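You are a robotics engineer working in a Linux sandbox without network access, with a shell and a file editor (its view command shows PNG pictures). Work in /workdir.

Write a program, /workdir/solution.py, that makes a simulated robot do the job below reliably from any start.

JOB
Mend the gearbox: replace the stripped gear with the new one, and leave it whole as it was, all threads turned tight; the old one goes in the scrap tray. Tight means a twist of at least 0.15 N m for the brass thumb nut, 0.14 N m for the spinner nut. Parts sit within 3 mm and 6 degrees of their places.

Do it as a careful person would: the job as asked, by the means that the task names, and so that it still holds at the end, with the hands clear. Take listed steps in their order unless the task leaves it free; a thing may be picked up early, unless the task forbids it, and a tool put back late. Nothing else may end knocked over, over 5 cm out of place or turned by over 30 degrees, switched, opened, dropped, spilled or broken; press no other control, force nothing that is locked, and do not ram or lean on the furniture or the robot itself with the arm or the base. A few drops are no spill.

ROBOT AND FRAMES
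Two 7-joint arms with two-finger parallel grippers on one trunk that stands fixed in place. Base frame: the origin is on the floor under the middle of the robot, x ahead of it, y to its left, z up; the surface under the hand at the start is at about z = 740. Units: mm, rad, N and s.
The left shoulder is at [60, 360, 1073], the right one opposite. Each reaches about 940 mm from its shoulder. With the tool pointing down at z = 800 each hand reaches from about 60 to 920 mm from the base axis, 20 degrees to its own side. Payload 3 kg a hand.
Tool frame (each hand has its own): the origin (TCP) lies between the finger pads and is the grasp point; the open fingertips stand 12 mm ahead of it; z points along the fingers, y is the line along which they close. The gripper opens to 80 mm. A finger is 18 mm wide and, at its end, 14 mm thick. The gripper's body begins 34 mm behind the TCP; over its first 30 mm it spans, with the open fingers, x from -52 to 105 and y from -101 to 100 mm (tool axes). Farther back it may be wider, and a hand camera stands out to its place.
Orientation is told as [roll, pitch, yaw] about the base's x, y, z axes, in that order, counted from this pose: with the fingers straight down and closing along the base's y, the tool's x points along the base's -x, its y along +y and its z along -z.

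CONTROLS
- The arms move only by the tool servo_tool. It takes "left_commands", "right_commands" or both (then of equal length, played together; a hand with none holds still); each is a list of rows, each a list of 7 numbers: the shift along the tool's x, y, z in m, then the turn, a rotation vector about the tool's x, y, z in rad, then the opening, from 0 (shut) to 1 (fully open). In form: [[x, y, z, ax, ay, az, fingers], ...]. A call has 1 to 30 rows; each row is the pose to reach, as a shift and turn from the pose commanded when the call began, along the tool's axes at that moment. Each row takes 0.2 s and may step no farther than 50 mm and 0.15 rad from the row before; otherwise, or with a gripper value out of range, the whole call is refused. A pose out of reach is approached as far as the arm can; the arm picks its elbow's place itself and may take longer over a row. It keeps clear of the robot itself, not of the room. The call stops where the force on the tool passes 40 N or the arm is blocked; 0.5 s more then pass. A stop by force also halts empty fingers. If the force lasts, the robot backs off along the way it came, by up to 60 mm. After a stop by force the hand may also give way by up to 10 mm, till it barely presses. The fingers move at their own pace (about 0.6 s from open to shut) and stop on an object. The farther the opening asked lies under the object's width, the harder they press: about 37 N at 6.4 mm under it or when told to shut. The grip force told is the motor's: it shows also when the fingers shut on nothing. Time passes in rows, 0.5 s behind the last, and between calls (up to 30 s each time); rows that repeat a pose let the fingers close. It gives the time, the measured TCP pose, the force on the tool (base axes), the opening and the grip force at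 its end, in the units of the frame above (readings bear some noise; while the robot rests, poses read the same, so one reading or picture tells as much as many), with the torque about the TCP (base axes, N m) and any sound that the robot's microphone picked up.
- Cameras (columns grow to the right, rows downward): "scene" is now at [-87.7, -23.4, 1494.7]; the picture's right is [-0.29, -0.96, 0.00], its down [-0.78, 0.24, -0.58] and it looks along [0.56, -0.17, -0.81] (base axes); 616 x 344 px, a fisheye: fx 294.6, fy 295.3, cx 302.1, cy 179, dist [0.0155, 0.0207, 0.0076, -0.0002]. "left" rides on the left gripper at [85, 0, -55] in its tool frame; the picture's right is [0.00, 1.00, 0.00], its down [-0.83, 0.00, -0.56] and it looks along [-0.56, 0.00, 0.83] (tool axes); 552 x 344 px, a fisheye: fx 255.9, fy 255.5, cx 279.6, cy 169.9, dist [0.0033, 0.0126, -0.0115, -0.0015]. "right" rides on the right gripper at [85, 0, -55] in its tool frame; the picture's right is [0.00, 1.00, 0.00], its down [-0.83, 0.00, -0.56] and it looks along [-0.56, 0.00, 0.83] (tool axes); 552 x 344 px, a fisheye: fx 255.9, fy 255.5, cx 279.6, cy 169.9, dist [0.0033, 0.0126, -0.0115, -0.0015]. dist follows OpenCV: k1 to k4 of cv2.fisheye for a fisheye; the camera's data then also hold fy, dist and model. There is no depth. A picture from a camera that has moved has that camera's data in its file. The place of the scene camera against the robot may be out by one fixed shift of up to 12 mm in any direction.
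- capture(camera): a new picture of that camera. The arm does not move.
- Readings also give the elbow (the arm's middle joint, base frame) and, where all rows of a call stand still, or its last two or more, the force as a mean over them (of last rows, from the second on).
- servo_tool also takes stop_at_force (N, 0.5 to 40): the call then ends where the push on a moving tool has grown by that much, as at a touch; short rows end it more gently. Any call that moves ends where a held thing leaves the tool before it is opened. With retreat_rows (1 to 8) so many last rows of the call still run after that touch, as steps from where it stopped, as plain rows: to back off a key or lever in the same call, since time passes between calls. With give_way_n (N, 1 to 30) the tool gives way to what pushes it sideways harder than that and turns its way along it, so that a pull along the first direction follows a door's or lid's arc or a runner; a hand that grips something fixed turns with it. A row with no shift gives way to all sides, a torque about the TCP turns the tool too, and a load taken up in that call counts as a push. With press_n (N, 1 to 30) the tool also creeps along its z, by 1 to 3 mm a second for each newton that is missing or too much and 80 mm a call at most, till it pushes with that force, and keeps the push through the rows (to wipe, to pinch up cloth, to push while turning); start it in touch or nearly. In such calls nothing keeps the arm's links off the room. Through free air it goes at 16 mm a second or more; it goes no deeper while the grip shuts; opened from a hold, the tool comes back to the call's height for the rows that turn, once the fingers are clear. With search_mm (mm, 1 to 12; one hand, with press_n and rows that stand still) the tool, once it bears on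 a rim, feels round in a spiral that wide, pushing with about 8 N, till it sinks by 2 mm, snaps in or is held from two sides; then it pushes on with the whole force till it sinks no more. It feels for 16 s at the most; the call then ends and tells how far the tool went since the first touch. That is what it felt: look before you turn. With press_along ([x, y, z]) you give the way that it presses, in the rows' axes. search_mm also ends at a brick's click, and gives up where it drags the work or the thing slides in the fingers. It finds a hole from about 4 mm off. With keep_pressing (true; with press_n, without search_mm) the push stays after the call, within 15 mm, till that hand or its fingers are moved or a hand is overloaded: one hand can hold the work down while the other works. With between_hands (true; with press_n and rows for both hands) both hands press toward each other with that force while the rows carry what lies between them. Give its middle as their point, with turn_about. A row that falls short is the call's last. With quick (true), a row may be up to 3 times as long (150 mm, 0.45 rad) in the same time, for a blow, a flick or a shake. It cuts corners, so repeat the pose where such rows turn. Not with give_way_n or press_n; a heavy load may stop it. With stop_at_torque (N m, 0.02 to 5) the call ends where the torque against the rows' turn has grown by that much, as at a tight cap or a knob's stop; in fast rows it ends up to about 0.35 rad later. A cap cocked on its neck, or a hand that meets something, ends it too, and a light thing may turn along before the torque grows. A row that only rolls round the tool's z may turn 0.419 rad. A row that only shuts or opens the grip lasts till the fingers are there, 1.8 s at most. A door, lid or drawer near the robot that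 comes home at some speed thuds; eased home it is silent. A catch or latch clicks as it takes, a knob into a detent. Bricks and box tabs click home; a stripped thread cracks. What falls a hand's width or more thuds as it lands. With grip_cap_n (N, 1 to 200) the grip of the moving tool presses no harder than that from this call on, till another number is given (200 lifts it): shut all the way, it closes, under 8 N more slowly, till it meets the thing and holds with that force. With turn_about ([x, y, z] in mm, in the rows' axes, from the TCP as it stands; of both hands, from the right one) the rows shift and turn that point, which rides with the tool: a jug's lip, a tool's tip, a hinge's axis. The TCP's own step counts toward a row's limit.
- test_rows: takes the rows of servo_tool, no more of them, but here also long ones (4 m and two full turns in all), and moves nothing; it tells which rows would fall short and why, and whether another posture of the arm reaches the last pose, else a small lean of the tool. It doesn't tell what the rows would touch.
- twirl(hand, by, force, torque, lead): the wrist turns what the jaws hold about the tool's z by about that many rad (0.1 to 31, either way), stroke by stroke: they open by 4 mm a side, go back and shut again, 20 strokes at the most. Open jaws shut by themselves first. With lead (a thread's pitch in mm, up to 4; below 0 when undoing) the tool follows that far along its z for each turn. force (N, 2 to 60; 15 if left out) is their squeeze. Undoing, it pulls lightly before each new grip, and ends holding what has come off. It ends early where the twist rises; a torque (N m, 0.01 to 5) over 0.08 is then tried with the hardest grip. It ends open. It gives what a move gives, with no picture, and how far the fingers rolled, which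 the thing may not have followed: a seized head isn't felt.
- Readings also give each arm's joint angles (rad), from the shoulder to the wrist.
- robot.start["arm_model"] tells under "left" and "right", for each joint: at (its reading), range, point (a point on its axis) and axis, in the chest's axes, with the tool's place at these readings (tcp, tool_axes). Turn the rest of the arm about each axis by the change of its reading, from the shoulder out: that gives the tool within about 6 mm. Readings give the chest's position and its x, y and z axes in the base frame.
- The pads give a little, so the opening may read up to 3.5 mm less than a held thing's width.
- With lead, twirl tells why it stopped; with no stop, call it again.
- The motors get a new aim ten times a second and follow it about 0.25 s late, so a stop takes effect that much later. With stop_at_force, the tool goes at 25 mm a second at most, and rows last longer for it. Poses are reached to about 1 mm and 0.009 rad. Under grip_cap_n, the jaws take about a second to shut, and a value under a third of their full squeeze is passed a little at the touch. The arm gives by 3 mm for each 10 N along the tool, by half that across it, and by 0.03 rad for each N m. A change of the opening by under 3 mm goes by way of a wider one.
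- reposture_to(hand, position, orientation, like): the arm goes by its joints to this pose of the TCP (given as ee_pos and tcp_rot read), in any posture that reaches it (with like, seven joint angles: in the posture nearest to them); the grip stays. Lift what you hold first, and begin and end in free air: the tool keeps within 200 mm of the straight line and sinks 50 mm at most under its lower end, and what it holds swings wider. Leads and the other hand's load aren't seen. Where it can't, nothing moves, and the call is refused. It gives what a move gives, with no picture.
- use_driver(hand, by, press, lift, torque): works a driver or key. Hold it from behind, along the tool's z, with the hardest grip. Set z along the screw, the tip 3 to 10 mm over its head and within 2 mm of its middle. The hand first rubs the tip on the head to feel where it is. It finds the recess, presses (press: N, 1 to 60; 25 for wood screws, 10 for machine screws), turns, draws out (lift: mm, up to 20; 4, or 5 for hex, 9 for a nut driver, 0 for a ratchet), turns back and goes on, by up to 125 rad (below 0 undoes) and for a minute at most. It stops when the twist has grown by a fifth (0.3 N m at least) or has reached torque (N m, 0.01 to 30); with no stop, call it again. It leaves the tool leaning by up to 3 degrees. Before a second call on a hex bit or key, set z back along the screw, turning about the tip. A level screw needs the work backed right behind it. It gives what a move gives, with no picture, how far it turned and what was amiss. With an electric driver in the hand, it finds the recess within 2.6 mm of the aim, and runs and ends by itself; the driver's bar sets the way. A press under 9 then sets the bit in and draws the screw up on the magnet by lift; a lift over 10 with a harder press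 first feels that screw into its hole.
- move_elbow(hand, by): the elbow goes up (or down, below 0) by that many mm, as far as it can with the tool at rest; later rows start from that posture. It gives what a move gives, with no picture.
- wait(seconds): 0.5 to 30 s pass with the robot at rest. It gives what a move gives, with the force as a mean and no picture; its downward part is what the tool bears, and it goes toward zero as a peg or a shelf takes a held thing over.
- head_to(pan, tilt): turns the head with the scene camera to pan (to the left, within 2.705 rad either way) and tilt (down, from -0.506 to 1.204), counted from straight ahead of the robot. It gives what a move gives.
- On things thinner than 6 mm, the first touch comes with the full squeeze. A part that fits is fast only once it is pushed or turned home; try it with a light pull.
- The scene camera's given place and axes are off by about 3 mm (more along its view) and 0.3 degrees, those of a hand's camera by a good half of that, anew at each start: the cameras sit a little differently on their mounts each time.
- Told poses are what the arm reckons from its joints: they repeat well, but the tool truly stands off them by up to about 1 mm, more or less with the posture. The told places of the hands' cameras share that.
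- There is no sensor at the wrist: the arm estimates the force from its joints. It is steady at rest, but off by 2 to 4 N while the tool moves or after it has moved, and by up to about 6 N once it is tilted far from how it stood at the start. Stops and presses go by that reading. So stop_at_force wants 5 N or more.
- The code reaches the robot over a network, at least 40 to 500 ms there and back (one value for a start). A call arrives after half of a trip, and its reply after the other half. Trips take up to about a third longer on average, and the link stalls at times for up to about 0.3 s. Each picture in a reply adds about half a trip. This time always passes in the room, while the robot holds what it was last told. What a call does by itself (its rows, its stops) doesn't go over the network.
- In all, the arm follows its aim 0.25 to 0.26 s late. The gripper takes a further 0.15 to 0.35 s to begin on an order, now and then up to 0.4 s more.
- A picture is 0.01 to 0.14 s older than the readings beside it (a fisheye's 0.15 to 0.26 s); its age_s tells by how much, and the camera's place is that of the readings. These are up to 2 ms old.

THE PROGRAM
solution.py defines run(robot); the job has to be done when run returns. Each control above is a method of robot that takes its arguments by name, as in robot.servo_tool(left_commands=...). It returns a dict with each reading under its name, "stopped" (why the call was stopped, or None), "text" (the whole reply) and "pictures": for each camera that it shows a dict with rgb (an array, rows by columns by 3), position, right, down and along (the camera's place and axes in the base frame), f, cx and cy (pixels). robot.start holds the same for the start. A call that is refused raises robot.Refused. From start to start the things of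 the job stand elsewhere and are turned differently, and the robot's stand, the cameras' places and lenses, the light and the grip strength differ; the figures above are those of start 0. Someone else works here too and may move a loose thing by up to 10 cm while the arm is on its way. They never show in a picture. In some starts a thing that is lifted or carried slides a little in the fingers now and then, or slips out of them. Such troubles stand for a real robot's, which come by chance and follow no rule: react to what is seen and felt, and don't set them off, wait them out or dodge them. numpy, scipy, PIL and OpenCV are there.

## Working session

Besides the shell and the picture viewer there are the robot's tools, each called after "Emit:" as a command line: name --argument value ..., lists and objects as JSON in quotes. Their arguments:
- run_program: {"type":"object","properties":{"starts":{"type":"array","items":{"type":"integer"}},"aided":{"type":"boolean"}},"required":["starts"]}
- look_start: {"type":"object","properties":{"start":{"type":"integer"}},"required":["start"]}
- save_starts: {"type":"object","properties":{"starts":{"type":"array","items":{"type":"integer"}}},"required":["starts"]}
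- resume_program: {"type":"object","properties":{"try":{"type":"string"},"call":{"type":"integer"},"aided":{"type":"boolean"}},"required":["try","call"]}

Start 0 reads:
time: 0.0
left_ee_pos: [607.8, 286.1, 1078.6]
left_tcp_rot: [0.0, 0.0, -0.002]
left_wrist_force: [0.0, 0.0, 0.0]
left_ft_torque: [0.0, 0.0, 0.0]
left_gripper_width: 79.9
left_gripper_force: 0.1
left_joint angles: [0.059, 0.009, 0.075, 2.037, 0.0, 1.096, 0.134]
left_elbow: [145.0, 349.0, 1388.0]
right_ee_pos: [597.3, -166.7, 1160.2]
right_tcp_rot: [0.0, 0.0, 0.0]
right_wrist_force: [0.0, 0.0, 0.0]
right_ft_torque: [0.0, 0.0, 0.0]
right_gripper_width: 79.9
right_gripper_force: 0.0
right_joint angles: [0.267, 0.026, 0.08, 1.806, -0.002, 1.309, 0.347]
right_elbow: [145.9, -329.9, 1387.1]
chest position: [-0.1, 0.0, 1073.0]
chest axes: [[1.0, -0.0002, 0.0], [0.0002, 1.0, 0.0], [0.0, 0.0, 1.0]]
head pan, tilt: [-0.298, 0.949]
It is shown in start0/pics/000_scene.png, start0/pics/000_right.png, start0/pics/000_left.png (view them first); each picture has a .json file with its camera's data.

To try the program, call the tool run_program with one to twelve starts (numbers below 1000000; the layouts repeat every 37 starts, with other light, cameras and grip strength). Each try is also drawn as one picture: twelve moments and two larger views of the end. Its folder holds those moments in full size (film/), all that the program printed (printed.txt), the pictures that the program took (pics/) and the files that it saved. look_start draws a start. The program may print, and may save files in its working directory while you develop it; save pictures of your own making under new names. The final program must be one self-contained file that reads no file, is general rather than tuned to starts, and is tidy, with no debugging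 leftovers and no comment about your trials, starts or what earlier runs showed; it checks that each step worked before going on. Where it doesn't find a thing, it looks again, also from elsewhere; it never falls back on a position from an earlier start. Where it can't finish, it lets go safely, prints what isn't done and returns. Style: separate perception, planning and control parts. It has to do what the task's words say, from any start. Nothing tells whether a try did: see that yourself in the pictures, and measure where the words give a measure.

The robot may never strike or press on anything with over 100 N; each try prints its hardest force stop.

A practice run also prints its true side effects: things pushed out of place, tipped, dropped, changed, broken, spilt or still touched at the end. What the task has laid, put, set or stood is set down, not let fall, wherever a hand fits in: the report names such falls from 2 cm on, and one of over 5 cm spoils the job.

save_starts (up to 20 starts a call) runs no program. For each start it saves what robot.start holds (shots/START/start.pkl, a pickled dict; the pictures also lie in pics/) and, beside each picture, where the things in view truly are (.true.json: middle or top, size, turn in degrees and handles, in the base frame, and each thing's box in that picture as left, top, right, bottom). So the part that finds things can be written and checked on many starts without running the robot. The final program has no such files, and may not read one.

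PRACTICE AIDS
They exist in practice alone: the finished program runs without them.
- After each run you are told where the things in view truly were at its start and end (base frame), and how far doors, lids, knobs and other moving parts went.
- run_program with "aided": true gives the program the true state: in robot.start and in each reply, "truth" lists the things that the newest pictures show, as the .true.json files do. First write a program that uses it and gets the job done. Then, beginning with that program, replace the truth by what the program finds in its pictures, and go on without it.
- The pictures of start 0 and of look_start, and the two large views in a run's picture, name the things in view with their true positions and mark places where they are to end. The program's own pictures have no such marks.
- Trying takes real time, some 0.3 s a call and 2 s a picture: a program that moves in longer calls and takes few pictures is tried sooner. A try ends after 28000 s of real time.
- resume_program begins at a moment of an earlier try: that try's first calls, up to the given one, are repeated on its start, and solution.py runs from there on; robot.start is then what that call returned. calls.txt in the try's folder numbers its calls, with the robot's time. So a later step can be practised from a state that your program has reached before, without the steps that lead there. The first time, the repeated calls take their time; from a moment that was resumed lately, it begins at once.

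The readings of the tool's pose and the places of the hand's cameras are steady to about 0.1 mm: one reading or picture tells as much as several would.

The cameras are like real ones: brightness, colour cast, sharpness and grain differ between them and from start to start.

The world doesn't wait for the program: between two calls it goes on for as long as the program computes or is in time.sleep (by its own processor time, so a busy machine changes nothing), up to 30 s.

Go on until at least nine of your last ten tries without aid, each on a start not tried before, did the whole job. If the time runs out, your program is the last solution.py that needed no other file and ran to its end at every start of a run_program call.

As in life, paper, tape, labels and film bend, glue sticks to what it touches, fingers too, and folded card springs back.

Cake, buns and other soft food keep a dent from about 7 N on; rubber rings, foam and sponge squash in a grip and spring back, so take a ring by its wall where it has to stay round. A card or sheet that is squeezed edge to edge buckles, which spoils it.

```bash
cd /workdir; ls -laR . | head -60; nproc; python3 -c "import sys,numpy,scipy,cv2;print(sys.version,numpy.__version__,scipy.__version__,cv2.__version__)"
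```

```text
.:
total 16
drwxr-xr-x  4 agent agent 4096 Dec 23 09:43 .
drwxr-xr-x 22 root  root  4096 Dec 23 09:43 ..
drwxr-xr-x  2 agent agent 4096 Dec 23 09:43 pics
drwxr-xr-x  3 agent agent 4096 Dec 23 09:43 start0

./pics:
total 8
drwxr-xr-x 2 agent agent 4096 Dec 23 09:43 .
drwxr-xr-x 4 agent agent 4096 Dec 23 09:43 ..

./start0:
total 12
drwxr-xr-x 3 agent agent 4096 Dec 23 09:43 .
drwxr-xr-x 4 agent agent 4096 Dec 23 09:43 ..
drwxr-xr-x 2 agent agent 4096 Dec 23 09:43 pics

./start0/pics:
total 912
drwxr-xr-x 2 agent agent   4096 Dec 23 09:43 .
drwxr-xr-x 3 agent agent   4096 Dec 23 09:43 ..
-rw-r--r-- 1 agent agent    267 Jan  1  1970 000_left.json
-rw-r--r-- 1 agent agent 265803 Jan  1  1970 000_left.png
-rw-r--r-- 1 agent agent    267 Jan  1  1970 000_right.json
-rw-r--r-- 1 agent agent 323377 Jan  1  1970 000_right.png
-rw-r--r-- 1 agent agent    273 Jan  1  1970 000_scene.json
-rw-r--r-- 1 agent agent 321414 Jan  1  1970 000_scene.png
2
3.13.15 (main, Aug  5 2026, 12:25:43) [GCC 15.3.0] 2.3.5 1.16.1 4.12.0
```

View /workdir/start0/pics/000_scene.png

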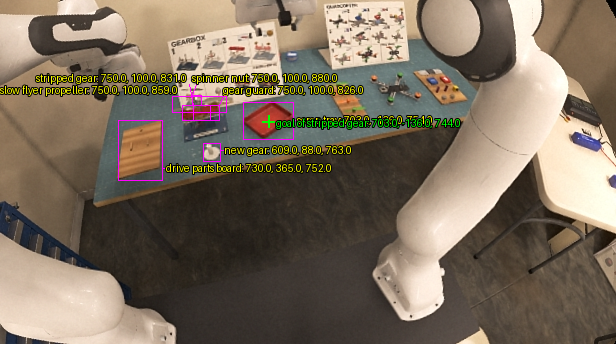

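View /workdir/start0/pics/000_right.png

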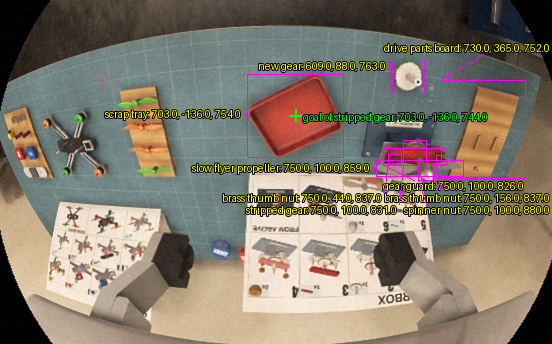

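View /workdir/start0/pics/000_left.png

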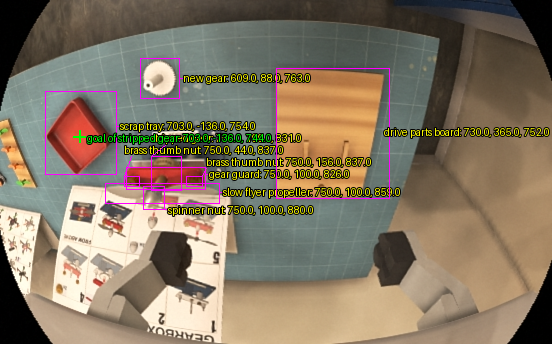

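Emit:
save_starts --starts '[0,1,2,3,4,5,6,7,8,9,10,11,12,13,14,15,16,17,18,19]'

```text
shots/0: start.pkl, pics/000_scene.true.json, pics/000_right.true.json, pics/000_left.true.json
shots/1: start.pkl, pics/000_scene.true.json, pics/000_right.true.json, pics/000_left.true.json
shots/2: start.pkl, pics/000_scene.true.json, pics/000_right.true.json, pics/000_left.true.json
shots/3: start.pkl, pics/000_scene.true.json, pics/000_right.true.json, pics/000_left.true.json
shots/4: start.pkl, pics/000_scene.true.json, pics/000_right.true.json, pics/000_left.true.json
shots/5: start.pkl, pics/000_scene.true.json, pics/000_right.true.json, pics/000_left.true.json
shots/6: start.pkl, pics/000_scene.true.json, pics/000_right.true.json, pics/000_left.true.json
shots/7: start.pkl, pics/000_scene.true.json, pics/000_right.true.json, pics/000_left.true.json
shots/8: start.pkl, pics/000_scene.true.json, pics/000_right.true.json, pics/000_left.true.json
shots/9: start.pkl, pics/000_scene.true.json, pics/000_right.true.json, pics/000_left.true.json
shots/10: start.pkl, pics/000_scene.true.json, pics/000_right.true.json, pics/000_left.true.json
shots/11: start.pkl, pics/000_scene.true.json, pics/000_right.true.json, pics/000_left.true.json
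shots/12: start.pkl, pics/000_scene.true.json, pics/000_right.true.json, pics/000_left.true.json
shots/13: start.pkl, pics/000_scene.true.json, pics/000_right.true.json, pics/000_left.true.json
shots/14: start.pkl, pics/000_scene.true.json, pics/000_right.true.json, pics/000_left.true.json
shots/15: start.pkl, pics/000_scene.true.json, pics/000_right.true.json, pics/000_left.true.json
shots/16: start.pkl, pics/000_scene.true.json, pics/000_right.true.json, pics/000_left.true.json
shots/17: start.pkl, pics/000_scene.true.json, pics/000_right.true.json, pics/000_left.true.json
shots/18: start.pkl, pics/000_scene.true.json, pics/000_right.true.json, pics/000_left.true.json
shots/19: start.pkl, pics/000_scene.true.json, pics/000_right.true.json, pics/000_left.true.json
```

```bash
cd /workdir; cat start0/pics/*.json; ls -R shots | head -30; cat shots/0/pics/*true.json
```

```text
{"position": [522.9, 286.5, 1133.6], "right": [0.0005, 1.0, 0.0], "down": [0.8274, -0.0004, 0.5616], "along": [0.5616, -0.0002, -0.8274], "f": 255.9, "cx": 279.6, "cy": 169.9, "fy": 255.5, "dist": [0.0033, 0.0126, -0.0115, -0.0015], "model": "fisheye", "age_s": 0.23}{"position": [511.6, -166.5, 1215.4], "right": [-0.0002, 1.0, 0.0003], "down": [0.827, -0.0, 0.5623], "along": [0.5623, 0.0004, -0.827], "f": 255.9, "cx": 279.6, "cy": 169.9, "fy": 255.5, "dist": [0.0033, 0.0126, -0.0115, -0.0015], "model": "fisheye", "age_s": 0.172}{"position": [-87.7, -23.4, 1494.7], "right": [-0.2938, -0.9559, 0.0], "down": [-0.7769, 0.2388, -0.5826], "along": [0.5569, -0.1712, -0.8128], "f": 294.6, "cx": 302.1, "cy": 179.0, "fy": 295.3, "dist": [0.0155, 0.0207, 0.0076, -0.0002], "model": "fisheye", "age_s": 0.175}shots:
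0
1
10
11
12
13
14
15
16
17
18
19
2
3
4
5
6
7
8
9

shots/0:
pics
start.pkl

shots/0/pics:
000_left.json
000_left.png
000_left.true.json
{"time_s": 0.0, "things": [{"name": "new gear", "centre": [609.0, 88.0, 763.0], "size": [58.0, 58.0, 46.0], "yaw": 159.0, "tilt": 0, "foot_top_z": [740.0, 786.0], "box": [140, 58, 179, 98]}, {"name": "gear guard", "centre": [750.0, 100.0, 826.0], "size": [136.0, 36.0, 8.0], "yaw": -90.0, "tilt": 0, "foot_top_z": [822.0, 830.0], "box": [126, 167, 205, 189]}, {"name": "slow flyer propeller", "centre": [750.0, 100.0, 859.0], "size": [200.0, 32.0, 10.0], "yaw": -90.0, "tilt": 0, "foot_top_z": [854.0, 864.0], "box": [105, 183, 219, 203]}, {"name": "brass thumb nut", "centre": [750.0, 156.0, 837.0], "size": [23.0, 23.0, 14.0], "yaw": -90.0, "tilt": 0, "foot_top_z": [830.0, 844.0], "box": [186, 176, 202, 186]}, {"name": "brass thumb nut", "centre": [750.0, 44.0, 837.0], "size": [23.0, 23.0, 14.0], "yaw": -90.0, "tilt": 0, "foot_top_z": [830.0, 844.0], "box": [124, 176, 139, 186]}, {"name": "spinner nut", "centre": [750.0, 100.0, 880.0], "size": [27.0, 27.0, 32.0], "yaw": -90.0, "tilt": 0, "foot_top_z": [864.0, 896.0], "box": [143, 186, 164, 209]}, {"name": "stripped gear", "centre": [750.0, 100.0, 831.0], "size": [58.0, 58.0, 46.0], "yaw": -90.0, "tilt": 0, "foot_top_z": [808.0, 854.0], "box": [151, 156, 181, 190]}, {"name": "scrap tray", "top": [703.0, -136.0, 744.0], "size": [144.0, 114.0], "yaw": 118.0}, {"name": "drive parts board", "centre": [730.0, 365.0, 752.0], "size": [170.0, 250.0, 24.0], "yaw": -90.0, "tilt": 0, "foot_top_z": [740.0, 764.0], "box": [276, 68, 389, 198]}, {"name": "scrap tray", "centre": [703.0, -136.0, 754.0], "size": [150.0, 120.0, 28.0], "yaw": 118.0, "tilt": 0, "foot_top_z": [740.0, 768.0], "box": [45, 91, 116, 174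]}]}{"time_s": 0.0, "things": [{"name": "new gear", "centre": [609.0, 88.0, 763.0], "size": [58.0, 58.0, 46.0], "yaw": 159.0, "tilt": 0, "foot_top_z": [740.0, 786.0], "box": [392, 59, 424, 93]}, {"name": "gear guard", "centre": [750.0, 100.0, 826.0], "size": [136.0, 36.0, 8.0], "yaw": -90.0, "tilt": 0, "foot_top_z": [822.0, 830.0], "box": [383, 148, 445, 165]}, {"name": "slow flyer propeller", "centre": [750.0, 100.0, 859.0], "size": [200.0, 32.0, 10.0], "yaw": -90.0, "tilt": 0, "foot_top_z": [854.0, 864.0], "box": [376, 160, 463, 176]}, {"name": "brass thumb nut", "centre": [750.0, 156.0, 837.0], "size": [23.0, 23.0, 14.0], "yaw": -90.0, "tilt": 0, "foot_top_z": [830.0, 844.0], "box": [436, 155, 447, 164]}, {"name": "brass thumb nut", "centre": [750.0, 44.0, 837.0], "size": [23.0, 23.0, 14.0], "yaw": -90.0, "tilt": 0, "foot_top_z": [830.0, 844.0], "box": [388, 154, 401, 164]}, {"name": "spinner nut", "centre": [750.0, 100.0, 880.0], "size": [27.0, 27.0, 32.0], "yaw": -90.0, "tilt": 0, "foot_top_z": [864.0, 896.0], "box": [418, 163, 434, 180]}, {"name": "stripped gear", "centre": [750.0, 100.0, 831.0], "size": [58.0, 58.0, 46.0], "yaw": -90.0, "tilt": 0, "foot_top_z": [808.0, 854.0], "box": [403, 140, 426, 165]}, {"name": "scrap tray", "top": [703.0, -136.0, 744.0], "size": [144.0, 114.0], "yaw": 118.0}, {"name": "drive parts board", "centre": [730.0, 365.0, 752.0], "size": [170.0, 250.0, 24.0], "yaw": -90.0, "tilt": 0, "foot_top_z": [740.0, 764.0], "box": [441, 80, 525, 178]}, {"name": "scrap tray", "centre": [703.0, -136.0, 754.0], "size": [150.0, 120.0, 28.0], "yaw": 118.0, "tilt": 0, "foot_top_z": [740.0, 768.0], "box": [247, 74, 343, 157]}]}{"time_s": 0.0, "things": [{"name": "new gear", "centre": [609.0, 88.0, 763.0], "size": [58.0, 58.0, 46.0], "yaw": 159.0, "tilt":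 0, "foot_top_z": [740.0, 786.0], "box": [203, 143, 220, 161]}, {"name": "gear guard", "centre": [750.0, 100.0, 826.0], "size": [136.0, 36.0, 8.0], "yaw": -90.0, "tilt": 0, "foot_top_z": [822.0, 830.0], "box": [182, 105, 219, 120]}, {"name": "slow flyer propeller", "centre": [750.0, 100.0, 859.0], "size": [200.0, 32.0, 10.0], "yaw": -90.0, "tilt": 0, "foot_top_z": [854.0, 864.0], "box": [172, 96, 226, 112]}, {"name": "brass thumb nut", "centre": [750.0, 156.0, 837.0], "size": [23.0, 23.0, 14.0], "yaw": -90.0, "tilt": 0, "foot_top_z": [830.0, 844.0]}, {"name": "brass thumb nut", "centre": [750.0, 44.0, 837.0], "size": [23.0, 23.0, 14.0], "yaw": -90.0, "tilt": 0, "foot_top_z": [830.0, 844.0]}, {"name": "spinner nut", "centre": [750.0, 100.0, 880.0], "size": [27.0, 27.0, 32.0], "yaw": -90.0, "tilt": 0, "foot_top_z": [864.0, 896.0], "box": [192, 95, 201, 105]}, {"name": "stripped gear", "centre": [750.0, 100.0, 831.0], "size": [58.0, 58.0, 46.0], "yaw": -90.0, "tilt": 0, "foot_top_z": [808.0, 854.0], "box": [193, 105, 210, 120]}, {"name": "scrap tray", "top": [703.0, -136.0, 744.0], "size": [144.0, 114.0], "yaw": 118.0}, {"name": "drive parts board", "centre": [730.0, 365.0, 752.0], "size": [170.0, 250.0, 24.0], "yaw": -90.0, "tilt": 0, "foot_top_z": [740.0, 764.0], "box": [118, 120, 162, 180]}, {"name": "scrap tray", "centre": [703.0, -136.0, 754.0], "size": [150.0, 120.0, 28.0], "yaw": 118.0, "tilt": 0, "foot_top_z": [740.0, 768.0], "box": [243, 102, 293, 139]}]}
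```

Emit:
save_starts --starts '[20,21,22,23,24]'

```text
shots/20: start.pkl, pics/000_scene.true.json, pics/000_right.true.json, pics/000_left.true.json
shots/21: start.pkl, pics/000_scene.true.json, pics/000_right.true.json, pics/000_left.true.json
shots/22: start.pkl, pics/000_scene.true.json, pics/000_right.true.json, pics/000_left.true.json
shots/23: start.pkl, pics/000_scene.true.json, pics/000_right.true.json, pics/000_left.true.json
shots/24: start.pkl, pics/000_scene.true.json, pics/000_right.true.json, pics/000_left.true.json
```

```bash
cd /workdir; cat > /tmp/a.py <<'E'
import pickle,json,numpy as np,glob
s=pickle.load(open('shots/0/start.pkl','rb'))
for k,v in s.items():
    if k=='pictures':
        for c,p in v.items(): print(c,{a:(b if a!='rgb' else b.shape) for a,b in p.items()})
    else: print(repr(k),v)
for i in range(20):
    s=pickle.load(open(f'shots/{i}/start.pkl','rb'))
    th={}
    for f in glob.glob(f'shots/{i}/pics/*.true.json'):
        for t in json.load(open(f))['things']:
            if 'centre' in t: th[t['name']+(str(t['centre'][:2]) if 'brass' in t['name'] else '')]=(t['centre'],t['yaw'],t['size'])
    print(i,s['left_ee_pos'],s['right_ee_pos'],s['chest position'])
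    for k in sorted(th): print('    ',k,th[k])
E
python3 /tmp/a.py
```

```text
'stopped' None
'text' time: 0.0
left_ee_pos: [607.8, 286.1, 1078.6]
left_tcp_rot: [0.0, 0.0, -0.002]
left_wrist_force: [0.0, 0.0, 0.0]
left_ft_torque: [0.0, 0.0, 0.0]
left_gripper_width: 79.9
left_gripper_force: 0.1
left_joint angles: [0.059, 0.009, 0.075, 2.037, 0.0, 1.096, 0.134]
left_elbow: [145.0, 349.0, 1388.0]
right_ee_pos: [597.3, -166.7, 1160.2]
right_tcp_rot: [0.0, 0.0, 0.0]
right_wrist_force: [0.0, 0.0, 0.0]
right_ft_torque: [0.0, 0.0, 0.0]
right_gripper_width: 79.9
right_gripper_force: 0.0
right_joint angles: [0.267, 0.026, 0.08, 1.806, -0.002, 1.309, 0.347]
right_elbow: [145.9, -329.9, 1387.1]
chest position: [-0.1, 0.0, 1073.0]
chest axes: [[1.0, -0.0002, 0.0], [0.0002, 1.0, 0.0], [0.0, 0.0, 1.0]]
head pan, tilt: [-0.298, 0.949]
'time' 0.0
'left_ee_pos' [607.8, 286.1, 1078.6]
'left_tcp_rot' [0.0, 0.0, -0.002]
'left_wrist_force' [0.0, 0.0, 0.0]
'left_ft_torque' [0.0, 0.0, 0.0]
'left_gripper_width' 79.9
'left_gripper_force' 0.1
'left_joint angles' [0.059, 0.009, 0.075, 2.037, 0.0, 1.096, 0.134]
'left_elbow' [145.0, 349.0, 1388.0]
'right_ee_pos' [597.3, -166.7, 1160.2]
'right_tcp_rot' [0.0, 0.0, 0.0]
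'right_wrist_force' [0.0, 0.0, 0.0]
'right_ft_torque' [0.0, 0.0, 0.0]
'right_gripper_width' 79.9
'right_gripper_force' 0.0
'right_joint angles' [0.267, 0.026, 0.08, 1.806, -0.002, 1.309, 0.347]
'right_elbow' [145.9, -329.9, 1387.1]
'chest position' [-0.1, 0.0, 1073.0]
'chest axes' [[1.0, -0.0002, 0.0], [0.0002, 1.0, 0.0], [0.0, 0.0, 1.0]]
'head pan, tilt' [-0.298, 0.949]
scene {'position': array([ -87.7,  -23.4, 1494.7]), 'right': array([-0.2938, -0.9559,  0.    ]), 'down': array([-0.7769,  0.2388, -0.5826]), 'along': array([ 0.5569, -0.1712, -0.8128]), 'f': 294.6, 'cx': 302.1, 'cy': 179.0, 'fy': 295.3, 'dist': array([ 0.0155,  0.0207,  0.0076, -0.0002]), 'model': 'fisheye', 'age_s': 0.175, 'rgb': (344, 616, 3)}
right {'position': array([ 511.6, -166.5, 1215.4]), 'right': array([-2.e-04,  1.e+00,  3.e-04]), 'down': array([ 0.827 , -0.    ,  0.5623]), 'along': array([ 5.623e-01,  4.000e-04, -8.270e-01]), 'f': 255.9, 'cx': 279.6, 'cy': 169.9, 'fy': 255.5, 'dist': array([ 0.0033,  0.0126, -0.0115, -0.0015]), 'model': 'fisheye', 'age_s': 0.172, 'rgb': (344, 552, 3)}
left {'position': array([ 522.9,  286.5, 1133.6]), 'right': array([5.e-04, 1.e+00, 0.e+00]), 'down': array([ 8.274e-01, -4.000e-04,  5.616e-01]), 'along': array([ 5.616e-01, -2.000e-04, -8.274e-01]), 'f': 255.9, 'cx': 279.6, 'cy': 169.9, 'fy': 255.5, 'dist': array([ 0.0033,  0.0126, -0.0115, -0.0015]), 'model': 'fisheye', 'age_s': 0.23, 'rgb': (344, 552, 3)}
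'arm_model' {'left': {'at': [0.05882, 0.0096, 0.0754, 2.03645, -0.00052, 1.09607, 0.13369], 'range': [[-2.86234, 2.86234], [-1.72788, 1.72788], [-2.86234, 2.86234], [0.10472, 3.03687], [-2.86234, 2.86234], [-0.57596, 3.12414], [-3.64774, 2.07694]], 'point': [[60.0, 360.0, 0.0], [60.0, 360.0, 0.0], [63.0, 359.8, 316.0], [144.8, 348.8, 315.2], [520.6, 298.0, 212.9], [520.6, 298.0, 212.9], [607.7, 286.2, 105.8]], 'axis': [[0.0, 0.0, -1.0], [0.0587, 0.9983, 0.0], [-0.0096, 0.0006, -1.0], [0.1338, 0.991, -0.0007], [-0.8811, 0.1193, 0.4576], [0.134, 0.991, -0.0003], [0.0005, 0.0002, 1.0]], 'slides': [False, False, False, False, False, False, False], 'tcp': [607.7, 286.1, 5.8], 'tool_axes': [[-1.0, 0.0008, 0.0005], [0.0008, 1.0, -0.0002], [-0.0005, -0.0002, -1.0]]}, 'right': {'at': [0.26651, 0.02635, 0.08011, 1.80589, -0.00244, 1.30935, 0.3475], 'range': [[-2.86234, 2.86234], [-1.72788, 1.72788], [-2.86234, 2.86234], [0.10472, 3.03687], [-2.86234, 2.86234], [-0.57596, 3.12414], [-3.64774, 2.07694]], 'point': [[60.0, -360.0, 0.0], [60.0, -360.0, 0.0], [68.0, -357.8, 315.9], [145.6, -329.8, 313.7], [514.5, -196.5, 294.2], [514.5, -196.5, 294.2], [597.3, -166.5, 187.2]], 'axis': [[0.0, 0.0, 1.0], [-0.2634, 0.9647, 0.0], [0.0254, 0.0069, 0.9997], [-0.3397, 0.9405, 0.0021], [0.9084, 0.3287, -0.2584], [-0.3403, 0.9403, -0.0002], [0.0002, -0.0001, -1.0]], 'slides': [False, False, False, False, False, False, False], 'tcp': [597.3, -166.6, 87.2], 'tool_axes': [[-1.0, 0.0002, -0.0002], [0.0002, 1.0, -0.0001], [0.0002, -0.0001, -1.0]]}}
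0 [607.8, 286.1, 1078.6] [597.3, -166.7, 1160.2] [-0.1, 0.0, 1073.0]
     brass thumb nut[750.0, 156.0] ([750.0, 156.0, 837.0], -90.0, [23.0, 23.0, 14.0])
     brass thumb nut[750.0, 44.0] ([750.0, 44.0, 837.0], -90.0, [23.0, 23.0, 14.0])
     drive parts board ([730.0, 365.0, 752.0], -90.0, [170.0, 250.0, 24.0])
     gear guard ([750.0, 100.0, 826.0], -90.0, [136.0, 36.0, 8.0])
     new gear ([609.0, 88.0, 763.0], 159.0, [58.0, 58.0, 46.0])
     scrap tray ([703.0, -136.0, 754.0], 118.0, [150.0, 120.0, 28.0])
     slow flyer propeller ([750.0, 100.0, 859.0], -90.0, [200.0, 32.0, 10.0])
     spinner nut ([750.0, 100.0, 880.0], -90.0, [27.0, 27.0, 32.0])
     stripped gear ([750.0, 100.0, 831.0], -90.0, [58.0, 58.0, 46.0])
1 [502.7, 417.8, 1074.1] [684.8, -142.1, 1083.0] [-0.0, -0.2, 1073.1]
     brass thumb nut[750.0, 194.0] ([750.0, 194.0, 837.0], -90.0, [23.0, 23.0, 14.0])
     brass thumb nut[750.0, 306.0] ([750.0, 306.0, 837.0], -90.0, [23.0, 23.0, 14.0])
     drive parts board ([730.0, 515.0, 752.0], -90.0, [170.0, 250.0, 24.0])
     gear guard ([750.0, 250.0, 826.0], -90.0, [136.0, 36.0, 8.0])
     new gear ([672.0, 103.0, 763.0], -45.0, [58.0, 58.0, 46.0])
     propeller board ([740.0, -310.0, 752.0], -90.0, [90.0, 220.0, 24.0])
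     quad propeller ([824.0, -310.0, 763.0], -90.0, [100.0, 16.0, 13.0])
     scrap tray ([810.0, -5.0, 754.0], -90.0, [150.0, 120.0, 28.0])
     slow flyer propeller ([750.0, 250.0, 859.0], -90.0, [200.0, 32.0, 10.0])
     spinner nut ([750.0, 250.0, 880.0], -90.0, [27.0, 27.0, 32.0])
     stripped gear ([750.0, 250.0, 831.0], -90.0, [58.0, 58.0, 46.0])
2 [566.3, 402.6, 1078.7] [484.8, -9.8, 1103.7] [0.2, -0.2, 1072.9]
     brass thumb nut[750.0, 244.0] ([750.0, 244.0, 837.0], -90.0, [23.0, 23.0, 14.0])
     brass thumb nut[750.0, 356.0] ([750.0, 356.0, 837.0], -90.0, [23.0, 23.0, 14.0])
     drive parts board ([730.0, 565.0, 752.0], -90.0, [170.0, 250.0, 24.0])
     gear guard ([750.0, 300.0, 826.0], -90.0, [136.0, 36.0, 8.0])
     new gear ([646.0, 245.0, 763.0], 178.0, [58.0, 58.0, 46.0])
     slow flyer propeller ([750.0, 300.0, 859.0], -90.0, [200.0, 32.0, 10.0])
     spinner nut ([750.0, 300.0, 880.0], -90.0, [27.0, 27.0, 32.0])
     stripped gear ([750.0, 300.0, 831.0], -90.0, [58.0, 58.0, 46.0])
3 [539.2, 238.4, 1128.4] [621.0, -261.0, 1111.5] [-0.2, 0.0, 1073.1]
     brass thumb nut[750.0, 156.0] ([750.0, 156.0, 837.0], -90.0, [23.0, 23.0, 14.0])
     brass thumb nut[750.0, 44.0] ([750.0, 44.0, 837.0], -90.0, [23.0, 23.0, 14.0])
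     drive parts board ([730.0, 365.0, 752.0], -90.0, [170.0, 250.0, 24.0])
     gear guard ([750.0, 100.0, 826.0], -90.0, [136.0, 36.0, 8.0])
     new gear ([648.0, 177.0, 763.0], -72.0, [58.0, 58.0, 46.0])
     propeller board ([740.0, -460.0, 752.0], -90.0, [90.0, 220.0, 24.0])
     quad propeller ([824.0, -460.0, 763.0], -90.0, [100.0, 16.0, 13.0])
     scrap tray ([810.0, -155.0, 754.0], -90.0, [150.0, 120.0, 28.0])
     slow flyer propeller ([750.0, 100.0, 859.0], -90.0, [200.0, 32.0, 10.0])
     spinner nut ([750.0, 100.0, 880.0], -90.0, [27.0, 27.0, 32.0])
     stripped gear ([750.0, 100.0, 831.0], -90.0, [58.0, 58.0, 46.0])
4 [540.2, 277.1, 1158.2] [612.9, -233.9, 1109.1] [0.0, -0.0, 1073.2]
     brass thumb nut[750.0, 144.0] ([750.0, 144.0, 837.0], -90.0, [23.0, 23.0, 14.0])
     brass thumb nut[750.0, 256.0] ([750.0, 256.0, 837.0], -90.0, [23.0, 23.0, 14.0])
     gear guard ([750.0, 200.0, 826.0], -90.0, [136.0, 36.0, 8.0])
     new gear ([686.0, -99.0, 763.0], 107.0, [58.0, 58.0, 46.0])
     propeller board ([740.0, -360.0, 752.0], -90.0, [90.0, 220.0, 24.0])
     quad propeller ([824.0, -360.0, 763.0], -90.0, [100.0, 16.0, 13.0])
     scrap tray ([810.0, -55.0, 754.0], -90.0, [150.0, 120.0, 28.0])
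     slow flyer propeller ([750.0, 200.0, 859.0], -90.0, [200.0, 32.0, 10.0])
     spinner nut ([750.0, 200.0, 880.0], -90.0, [27.0, 27.0, 32.0])
     stripped gear ([750.0, 200.0, 831.0], -90.0, [58.0, 58.0, 46.0])
5 [562.1, 202.9, 1123.8] [652.1, -181.9, 1164.3] [0.0, -0.2, 1072.9]
     brass thumb nut[750.0, 156.0] ([750.0, 156.0, 837.0], -90.0, [23.0, 23.0, 14.0])
     brass thumb nut[750.0, 44.0] ([750.0, 44.0, 837.0], -90.0, [23.0, 23.0, 14.0])
     drive parts board ([730.0, 365.0, 752.0], -90.0, [170.0, 250.0, 24.0])
     gear guard ([750.0, 100.0, 826.0], -90.0, [136.0, 36.0, 8.0])
     new gear ([618.0, 12.0, 763.0], -116.0, [58.0, 58.0, 46.0])
     scrap tray ([810.0, -155.0, 754.0], -90.0, [150.0, 120.0, 28.0])
     slow flyer propeller ([750.0, 100.0, 859.0], -90.0, [200.0, 32.0, 10.0])
     spinner nut ([750.0, 100.0, 880.0], -90.0, [27.0, 27.0, 32.0])
     stripped gear ([750.0, 100.0, 831.0], -90.0, [58.0, 58.0, 46.0])
6 [494.0, 317.0, 1147.0] [598.2, -248.4, 1156.8] [-0.0, 0.0, 1073.0]
     brass thumb nut[750.0, 206.0] ([750.0, 206.0, 837.0], -90.0, [23.0, 23.0, 14.0])
     brass thumb nut[750.0, 94.0] ([750.0, 94.0, 837.0], -90.0, [23.0, 23.0, 14.0])
     gear guard ([750.0, 150.0, 826.0], -90.0, [136.0, 36.0, 8.0])
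     new gear ([600.0, -20.0, 763.0], 32.0, [58.0, 58.0, 46.0])
     quad propeller ([712.0, -410.0, 763.0], -90.0, [100.0, 16.0, 13.0])
     slow flyer propeller ([750.0, 150.0, 859.0], -90.0, [200.0, 32.0, 10.0])
     spinner nut ([750.0, 150.0, 880.0], -90.0, [27.0, 27.0, 32.0])
     stripped gear ([750.0, 150.0, 831.0], -90.0, [58.0, 58.0, 46.0])
7 [599.9, 273.0, 1119.2] [569.8, -171.0, 1098.1] [-0.1, -0.1, 1073.1]
     brass thumb nut[750.0, 206.0] ([750.0, 206.0, 837.0], -90.0, [23.0, 23.0, 14.0])
     brass thumb nut[750.0, 94.0] ([750.0, 94.0, 837.0], -90.0, [23.0, 23.0, 14.0])
     drive parts board ([730.0, 415.0, 752.0], -90.0, [170.0, 250.0, 24.0])
     gear guard ([750.0, 150.0, 826.0], -90.0, [136.0, 36.0, 8.0])
     new gear ([626.0, 93.0, 763.0], 25.0, [58.0, 58.0, 46.0])
     quad propeller ([712.0, -410.0, 763.0], -90.0, [100.0, 16.0, 13.0])
     scrap tray ([810.0, -105.0, 754.0], -90.0, [150.0, 120.0, 28.0])
     slow flyer propeller ([750.0, 150.0, 859.0], -90.0, [200.0, 32.0, 10.0])
     spinner nut ([750.0, 150.0, 880.0], -90.0, [27.0, 27.0, 32.0])
     stripped gear ([750.0, 150.0, 831.0], -90.0, [58.0, 58.0, 46.0])
8 [615.9, 295.0, 1106.4] [508.4, -109.1, 1132.3] [0.1, -0.1, 1072.9]
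     brass thumb nut[750.0, 206.0] ([750.0, 206.0, 837.0], -90.0, [23.0, 23.0, 14.0])
     brass thumb nut[750.0, 94.0] ([750.0, 94.0, 837.0], -90.0, [23.0, 23.0, 14.0])
     drive parts board ([730.0, 415.0, 752.0], -90.0, [170.0, 250.0, 24.0])
     gear guard ([750.0, 150.0, 826.0], -90.0, [136.0, 36.0, 8.0])
     new gear ([858.0, 82.0, 763.0], 103.0, [58.0, 58.0, 46.0])
     scrap tray ([715.0, -86.0, 754.0], 179.0, [150.0, 120.0, 28.0])
     slow flyer propeller ([750.0, 150.0, 859.0], -90.0, [200.0, 32.0, 10.0])
     spinner nut ([750.0, 150.0, 880.0], -90.0, [27.0, 27.0, 32.0])
     stripped gear ([750.0, 150.0, 831.0], -90.0, [58.0, 58.0, 46.0])
9 [512.9, 341.2, 1123.7] [605.5, -230.5, 1088.1] [-0.1, 0.1, 1073.1]
     brass thumb nut[750.0, 156.0] ([750.0, 156.0, 837.0], -90.0, [23.0, 23.0, 14.0])
     brass thumb nut[750.0, 44.0] ([750.0, 44.0, 837.0], -90.0, [23.0, 23.0, 14.0])
     drive parts board ([730.0, 365.0, 752.0], -90.0, [170.0, 250.0, 24.0])
     gear guard ([750.0, 100.0, 826.0], -90.0, [136.0, 36.0, 8.0])
     new gear ([638.0, 216.0, 763.0], 152.0, [58.0, 58.0, 46.0])
     propeller board ([740.0, -460.0, 752.0], -90.0, [90.0, 220.0, 24.0])
     quad propeller ([768.0, -460.0, 763.0], -90.0, [100.0, 16.0, 13.0])
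     scrap tray ([746.0, -102.0, 754.0], -166.0, [150.0, 120.0, 28.0])
     slow flyer propeller ([750.0, 100.0, 859.0], -90.0, [200.0, 32.0, 10.0])
     spinner nut ([750.0, 100.0, 880.0], -90.0, [27.0, 27.0, 32.0])
     stripped gear ([750.0, 100.0, 831.0], -90.0, [58.0, 58.0, 46.0])
10 [442.3, 387.2, 1166.1] [482.0, -56.8, 1119.2] [-0.1, -0.0, 1073.0]
     brass thumb nut[750.0, 194.0] ([750.0, 194.0, 837.0], -90.0, [23.0, 23.0, 14.0])
     brass thumb nut[750.0, 306.0] ([750.0, 306.0, 837.0], -90.0, [23.0, 23.0, 14.0])
     gear guard ([750.0, 250.0, 826.0], -90.0, [136.0, 36.0, 8.0])
     new gear ([764.0, -35.0, 763.0], -43.0, [58.0, 58.0, 46.0])
     scrap tray ([629.0, 121.0, 754.0], 115.0, [150.0, 120.0, 28.0])
     slow flyer propeller ([750.0, 250.0, 859.0], -90.0, [200.0, 32.0, 10.0])
     spinner nut ([750.0, 250.0, 880.0], -90.0, [27.0, 27.0, 32.0])
     stripped gear ([750.0, 250.0, 831.0], -90.0, [58.0, 58.0, 46.0])
11 [482.1, 371.1, 1110.4] [647.4, -128.9, 1132.7] [-0.1, 0.0, 1073.0]
     brass thumb nut[750.0, 144.0] ([750.0, 144.0, 837.0], -90.0, [23.0, 23.0, 14.0])
     brass thumb nut[750.0, 256.0] ([750.0, 256.0, 837.0], -90.0, [23.0, 23.0, 14.0])
     gear guard ([750.0, 200.0, 826.0], -90.0, [136.0, 36.0, 8.0])
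     new gear ([617.0, 183.0, 763.0], -119.0, [58.0, 58.0, 46.0])
     quad propeller ([712.0, -360.0, 763.0], -90.0, [100.0, 16.0, 13.0])
     scrap tray ([810.0, -55.0, 754.0], -90.0, [150.0, 120.0, 28.0])
     slow flyer propeller ([750.0, 200.0, 859.0], -90.0, [200.0, 32.0, 10.0])
     spinner nut ([750.0, 200.0, 880.0], -90.0, [27.0, 27.0, 32.0])
     stripped gear ([750.0, 200.0, 831.0], -90.0, [58.0, 58.0, 46.0])
12 [504.5, 272.5, 1108.9] [564.1, -183.7, 1114.9] [-0.1, -0.1, 1072.9]
     brass thumb nut[800.0, 156.0] ([800.0, 156.0, 837.0], -90.0, [23.0, 23.0, 14.0])
     brass thumb nut[800.0, 44.0] ([800.0, 44.0, 837.0], -90.0, [23.0, 23.0, 14.0])
     gear guard ([800.0, 100.0, 826.0], -90.0, [136.0, 36.0, 8.0])
     new gear ([683.0, -158.0, 763.0], -82.0, [58.0, 58.0, 46.0])
     slow flyer propeller ([800.0, 100.0, 859.0], -90.0, [200.0, 32.0, 10.0])
     spinner nut ([800.0, 100.0, 880.0], -90.0, [27.0, 27.0, 32.0])
     stripped gear ([800.0, 100.0, 831.0], -90.0, [58.0, 58.0, 46.0])
13 [511.0, 186.4, 1137.8] [524.6, -229.3, 1083.0] [0.0, 0.1, 1073.1]
     brass thumb nut[800.0, 156.0] ([800.0, 156.0, 837.0], -90.0, [23.0, 23.0, 14.0])
     brass thumb nut[800.0, 44.0] ([800.0, 44.0, 837.0], -90.0, [23.0, 23.0, 14.0])
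     gear guard ([800.0, 100.0, 826.0], -90.0, [136.0, 36.0, 8.0])
     new gear ([653.0, 17.0, 763.0], -85.0, [58.0, 58.0, 46.0])
     quad propeller ([706.0, -460.0, 763.0], -90.0, [100.0, 16.0, 13.0])
     scrap tray ([704.0, -190.0, 754.0], 174.0, [150.0, 120.0, 28.0])
     slow flyer propeller ([800.0, 100.0, 859.0], -90.0, [200.0, 32.0, 10.0])
     spinner nut ([800.0, 100.0, 880.0], -90.0, [27.0, 27.0, 32.0])
     stripped gear ([800.0, 100.0, 831.0], -90.0, [58.0, 58.0, 46.0])
14 [472.4, 298.6, 1177.7] [496.9, -196.8, 1078.3] [0.1, 0.0, 1073.2]
     brass thumb nut[750.0, 206.0] ([750.0, 206.0, 837.0], -90.0, [23.0, 23.0, 14.0])
     brass thumb nut[750.0, 94.0] ([750.0, 94.0, 837.0], -90.0, [23.0, 23.0, 14.0])
     gear guard ([750.0, 150.0, 826.0], -90.0, [136.0, 36.0, 8.0])
     new gear ([651.0, -54.0, 763.0], 32.0, [58.0, 58.0, 46.0])
     quad propeller ([712.0, -410.0, 763.0], -90.0, [100.0, 16.0, 13.0])
     slow flyer propeller ([750.0, 150.0, 859.0], -90.0, [200.0, 32.0, 10.0])
     spinner nut ([750.0, 150.0, 880.0], -90.0, [27.0, 27.0, 32.0])
     stripped gear ([750.0, 150.0, 831.0], -90.0, [58.0, 58.0, 46.0])
15 [528.1, 420.7, 1109.1] [408.6, -43.2, 1085.5] [-0.1, 0.1, 1073.1]
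     brass thumb nut[750.0, 194.0] ([750.0, 194.0, 837.0], -90.0, [23.0, 23.0, 14.0])
     brass thumb nut[750.0, 306.0] ([750.0, 306.0, 837.0], -90.0, [23.0, 23.0, 14.0])
     drive parts board ([730.0, 515.0, 752.0], -90.0, [170.0, 250.0, 24.0])
     gear guard ([750.0, 250.0, 826.0], -90.0, [136.0, 36.0, 8.0])
     new gear ([657.0, -3.0, 763.0], 90.0, [58.0, 58.0, 46.0])
     slow flyer propeller ([750.0, 250.0, 859.0], -90.0, [200.0, 32.0, 10.0])
     spinner nut ([750.0, 250.0, 880.0], -90.0, [27.0, 27.0, 32.0])
     stripped gear ([750.0, 250.0, 831.0], -90.0, [58.0, 58.0, 46.0])
16 [586.3, 303.9, 1154.0] [480.5, -180.3, 1124.8] [-0.0, 0.0, 1072.9]
     brass thumb nut[750.0, 156.0] ([750.0, 156.0, 837.0], -90.0, [23.0, 23.0, 14.0])
     brass thumb nut[750.0, 44.0] ([750.0, 44.0, 837.0], -90.0, [23.0, 23.0, 14.0])
     drive parts board ([730.0, 365.0, 752.0], -90.0, [170.0, 250.0, 24.0])
     gear guard ([750.0, 100.0, 826.0], -90.0, [136.0, 36.0, 8.0])
     new gear ([651.0, -37.0, 763.0], 129.0, [58.0, 58.0, 46.0])
     slow flyer propeller ([750.0, 100.0, 859.0], -90.0, [200.0, 32.0, 10.0])
     spinner nut ([750.0, 100.0, 880.0], -90.0, [27.0, 27.0, 32.0])
     stripped gear ([750.0, 100.0, 831.0], -90.0, [58.0, 58.0, 46.0])
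17 [503.9, 268.9, 1172.3] [565.3, -176.9, 1080.6] [0.1, -0.0, 1073.0]
     brass thumb nut[800.0, 144.0] ([800.0, 144.0, 837.0], -90.0, [23.0, 23.0, 14.0])
     brass thumb nut[800.0, 256.0] ([800.0, 256.0, 837.0], -90.0, [23.0, 23.0, 14.0])
     gear guard ([800.0, 200.0, 826.0], -90.0, [136.0, 36.0, 8.0])
     new gear ([644.0, 32.0, 763.0], -27.0, [58.0, 58.0, 46.0])
     propeller board ([790.0, -360.0, 752.0], -90.0, [90.0, 220.0, 24.0])
     quad propeller ([818.0, -360.0, 763.0], -90.0, [100.0, 16.0, 13.0])
     slow flyer propeller ([800.0, 200.0, 859.0], -90.0, [200.0, 32.0, 10.0])
     spinner nut ([800.0, 200.0, 880.0], -90.0, [27.0, 27.0, 32.0])
     stripped gear ([800.0, 200.0, 831.0], -90.0, [58.0, 58.0, 46.0])
18 [511.0, 310.3, 1090.7] [551.7, -191.5, 1108.1] [-0.2, -0.1, 1072.9]
     brass thumb nut[750.0, 206.0] ([750.0, 206.0, 837.0], -90.0, [23.0, 23.0, 14.0])
     brass thumb nut[750.0, 94.0] ([750.0, 94.0, 837.0], -90.0, [23.0, 23.0, 14.0])
     drive parts board ([730.0, 415.0, 752.0], -90.0, [170.0, 250.0, 24.0])
     gear guard ([750.0, 150.0, 826.0], -90.0, [136.0, 36.0, 8.0])
     new gear ([603.0, 35.0, 763.0], -39.0, [58.0, 58.0, 46.0])
     quad propeller ([712.0, -410.0, 763.0], -90.0, [100.0, 16.0, 13.0])
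     scrap tray ([743.0, -49.0, 754.0], -90.0, [150.0, 120.0, 28.0])
     slow flyer propeller ([750.0, 150.0, 859.0], -90.0, [200.0, 32.0, 10.0])
     spinner nut ([750.0, 150.0, 880.0], -90.0, [27.0, 27.0, 32.0])
     stripped gear ([750.0, 150.0, 831.0], -90.0, [58.0, 58.0, 46.0])
19 [509.0, 263.9, 1178.8] [671.1, -197.4, 1084.4] [0.0, -0.2, 1072.9]
     brass thumb nut[750.0, 156.0] ([750.0, 156.0, 837.0], -90.0, [23.0, 23.0, 14.0])
     brass thumb nut[750.0, 44.0] ([750.0, 44.0, 837.0], -90.0, [23.0, 23.0, 14.0])
     gear guard ([750.0, 100.0, 826.0], -90.0, [136.0, 36.0, 8.0])
     new gear ([673.0, 215.0, 763.0], 135.0, [58.0, 58.0, 46.0])
     propeller board ([740.0, -460.0, 752.0], -90.0, [90.0, 220.0, 24.0])
     quad propeller ([824.0, -460.0, 763.0], -90.0, [100.0, 16.0, 13.0])
     scrap tray ([810.0, -155.0, 754.0], -90.0, [150.0, 120.0, 28.0])
     slow flyer propeller ([750.0, 100.0, 859.0], -90.0, [200.0, 32.0, 10.0])
     spinner nut ([750.0, 100.0, 880.0], -90.0, [27.0, 27.0, 32.0])
     stripped gear ([750.0, 100.0, 831.0], -90.0, [58.0, 58.0, 46.0])
```

Emit:
save_starts --starts '[25,26]'

```text
shots/25: start.pkl, pics/000_scene.true.json, pics/000_right.true.json, pics/000_left.true.json
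shots/26: start.pkl, pics/000_scene.true.json, pics/000_right.true.json, pics/000_left.true.json
```

```bash
cd /workdir; mkdir -p v; cat > /tmp/m.py <<'E'
import cv2,numpy as np
def mont(fs,cols,out,s=1):
    ims=[cv2.imread(f) for f in fs]
    while len(ims)%cols: ims.append(ims[0]*0)
    m=np.vstack([np.hstack(ims[i:i+cols]) for i in range(0,len(ims),cols)])
    cv2.imwrite(out,cv2.resize(m,None,fx=s,fy=s,interpolation=cv2.INTER_CUBIC))
mont([f'shots/{i}/pics/000_scene.png' for i in range(12)],3,'v/scenes.png')
mont([f'shots/{i}/pics/000_left.png' for i in range(12)],3,'v/lefts.png')
mont([f'shots/0/pics/000_right.png'],1,'v/r0.png',3)
mont([f'shots/0/pics/000_left.png'],1,'v/l0.png',3)
E
python3 /tmp/m.py
```

```text
(no output)
```

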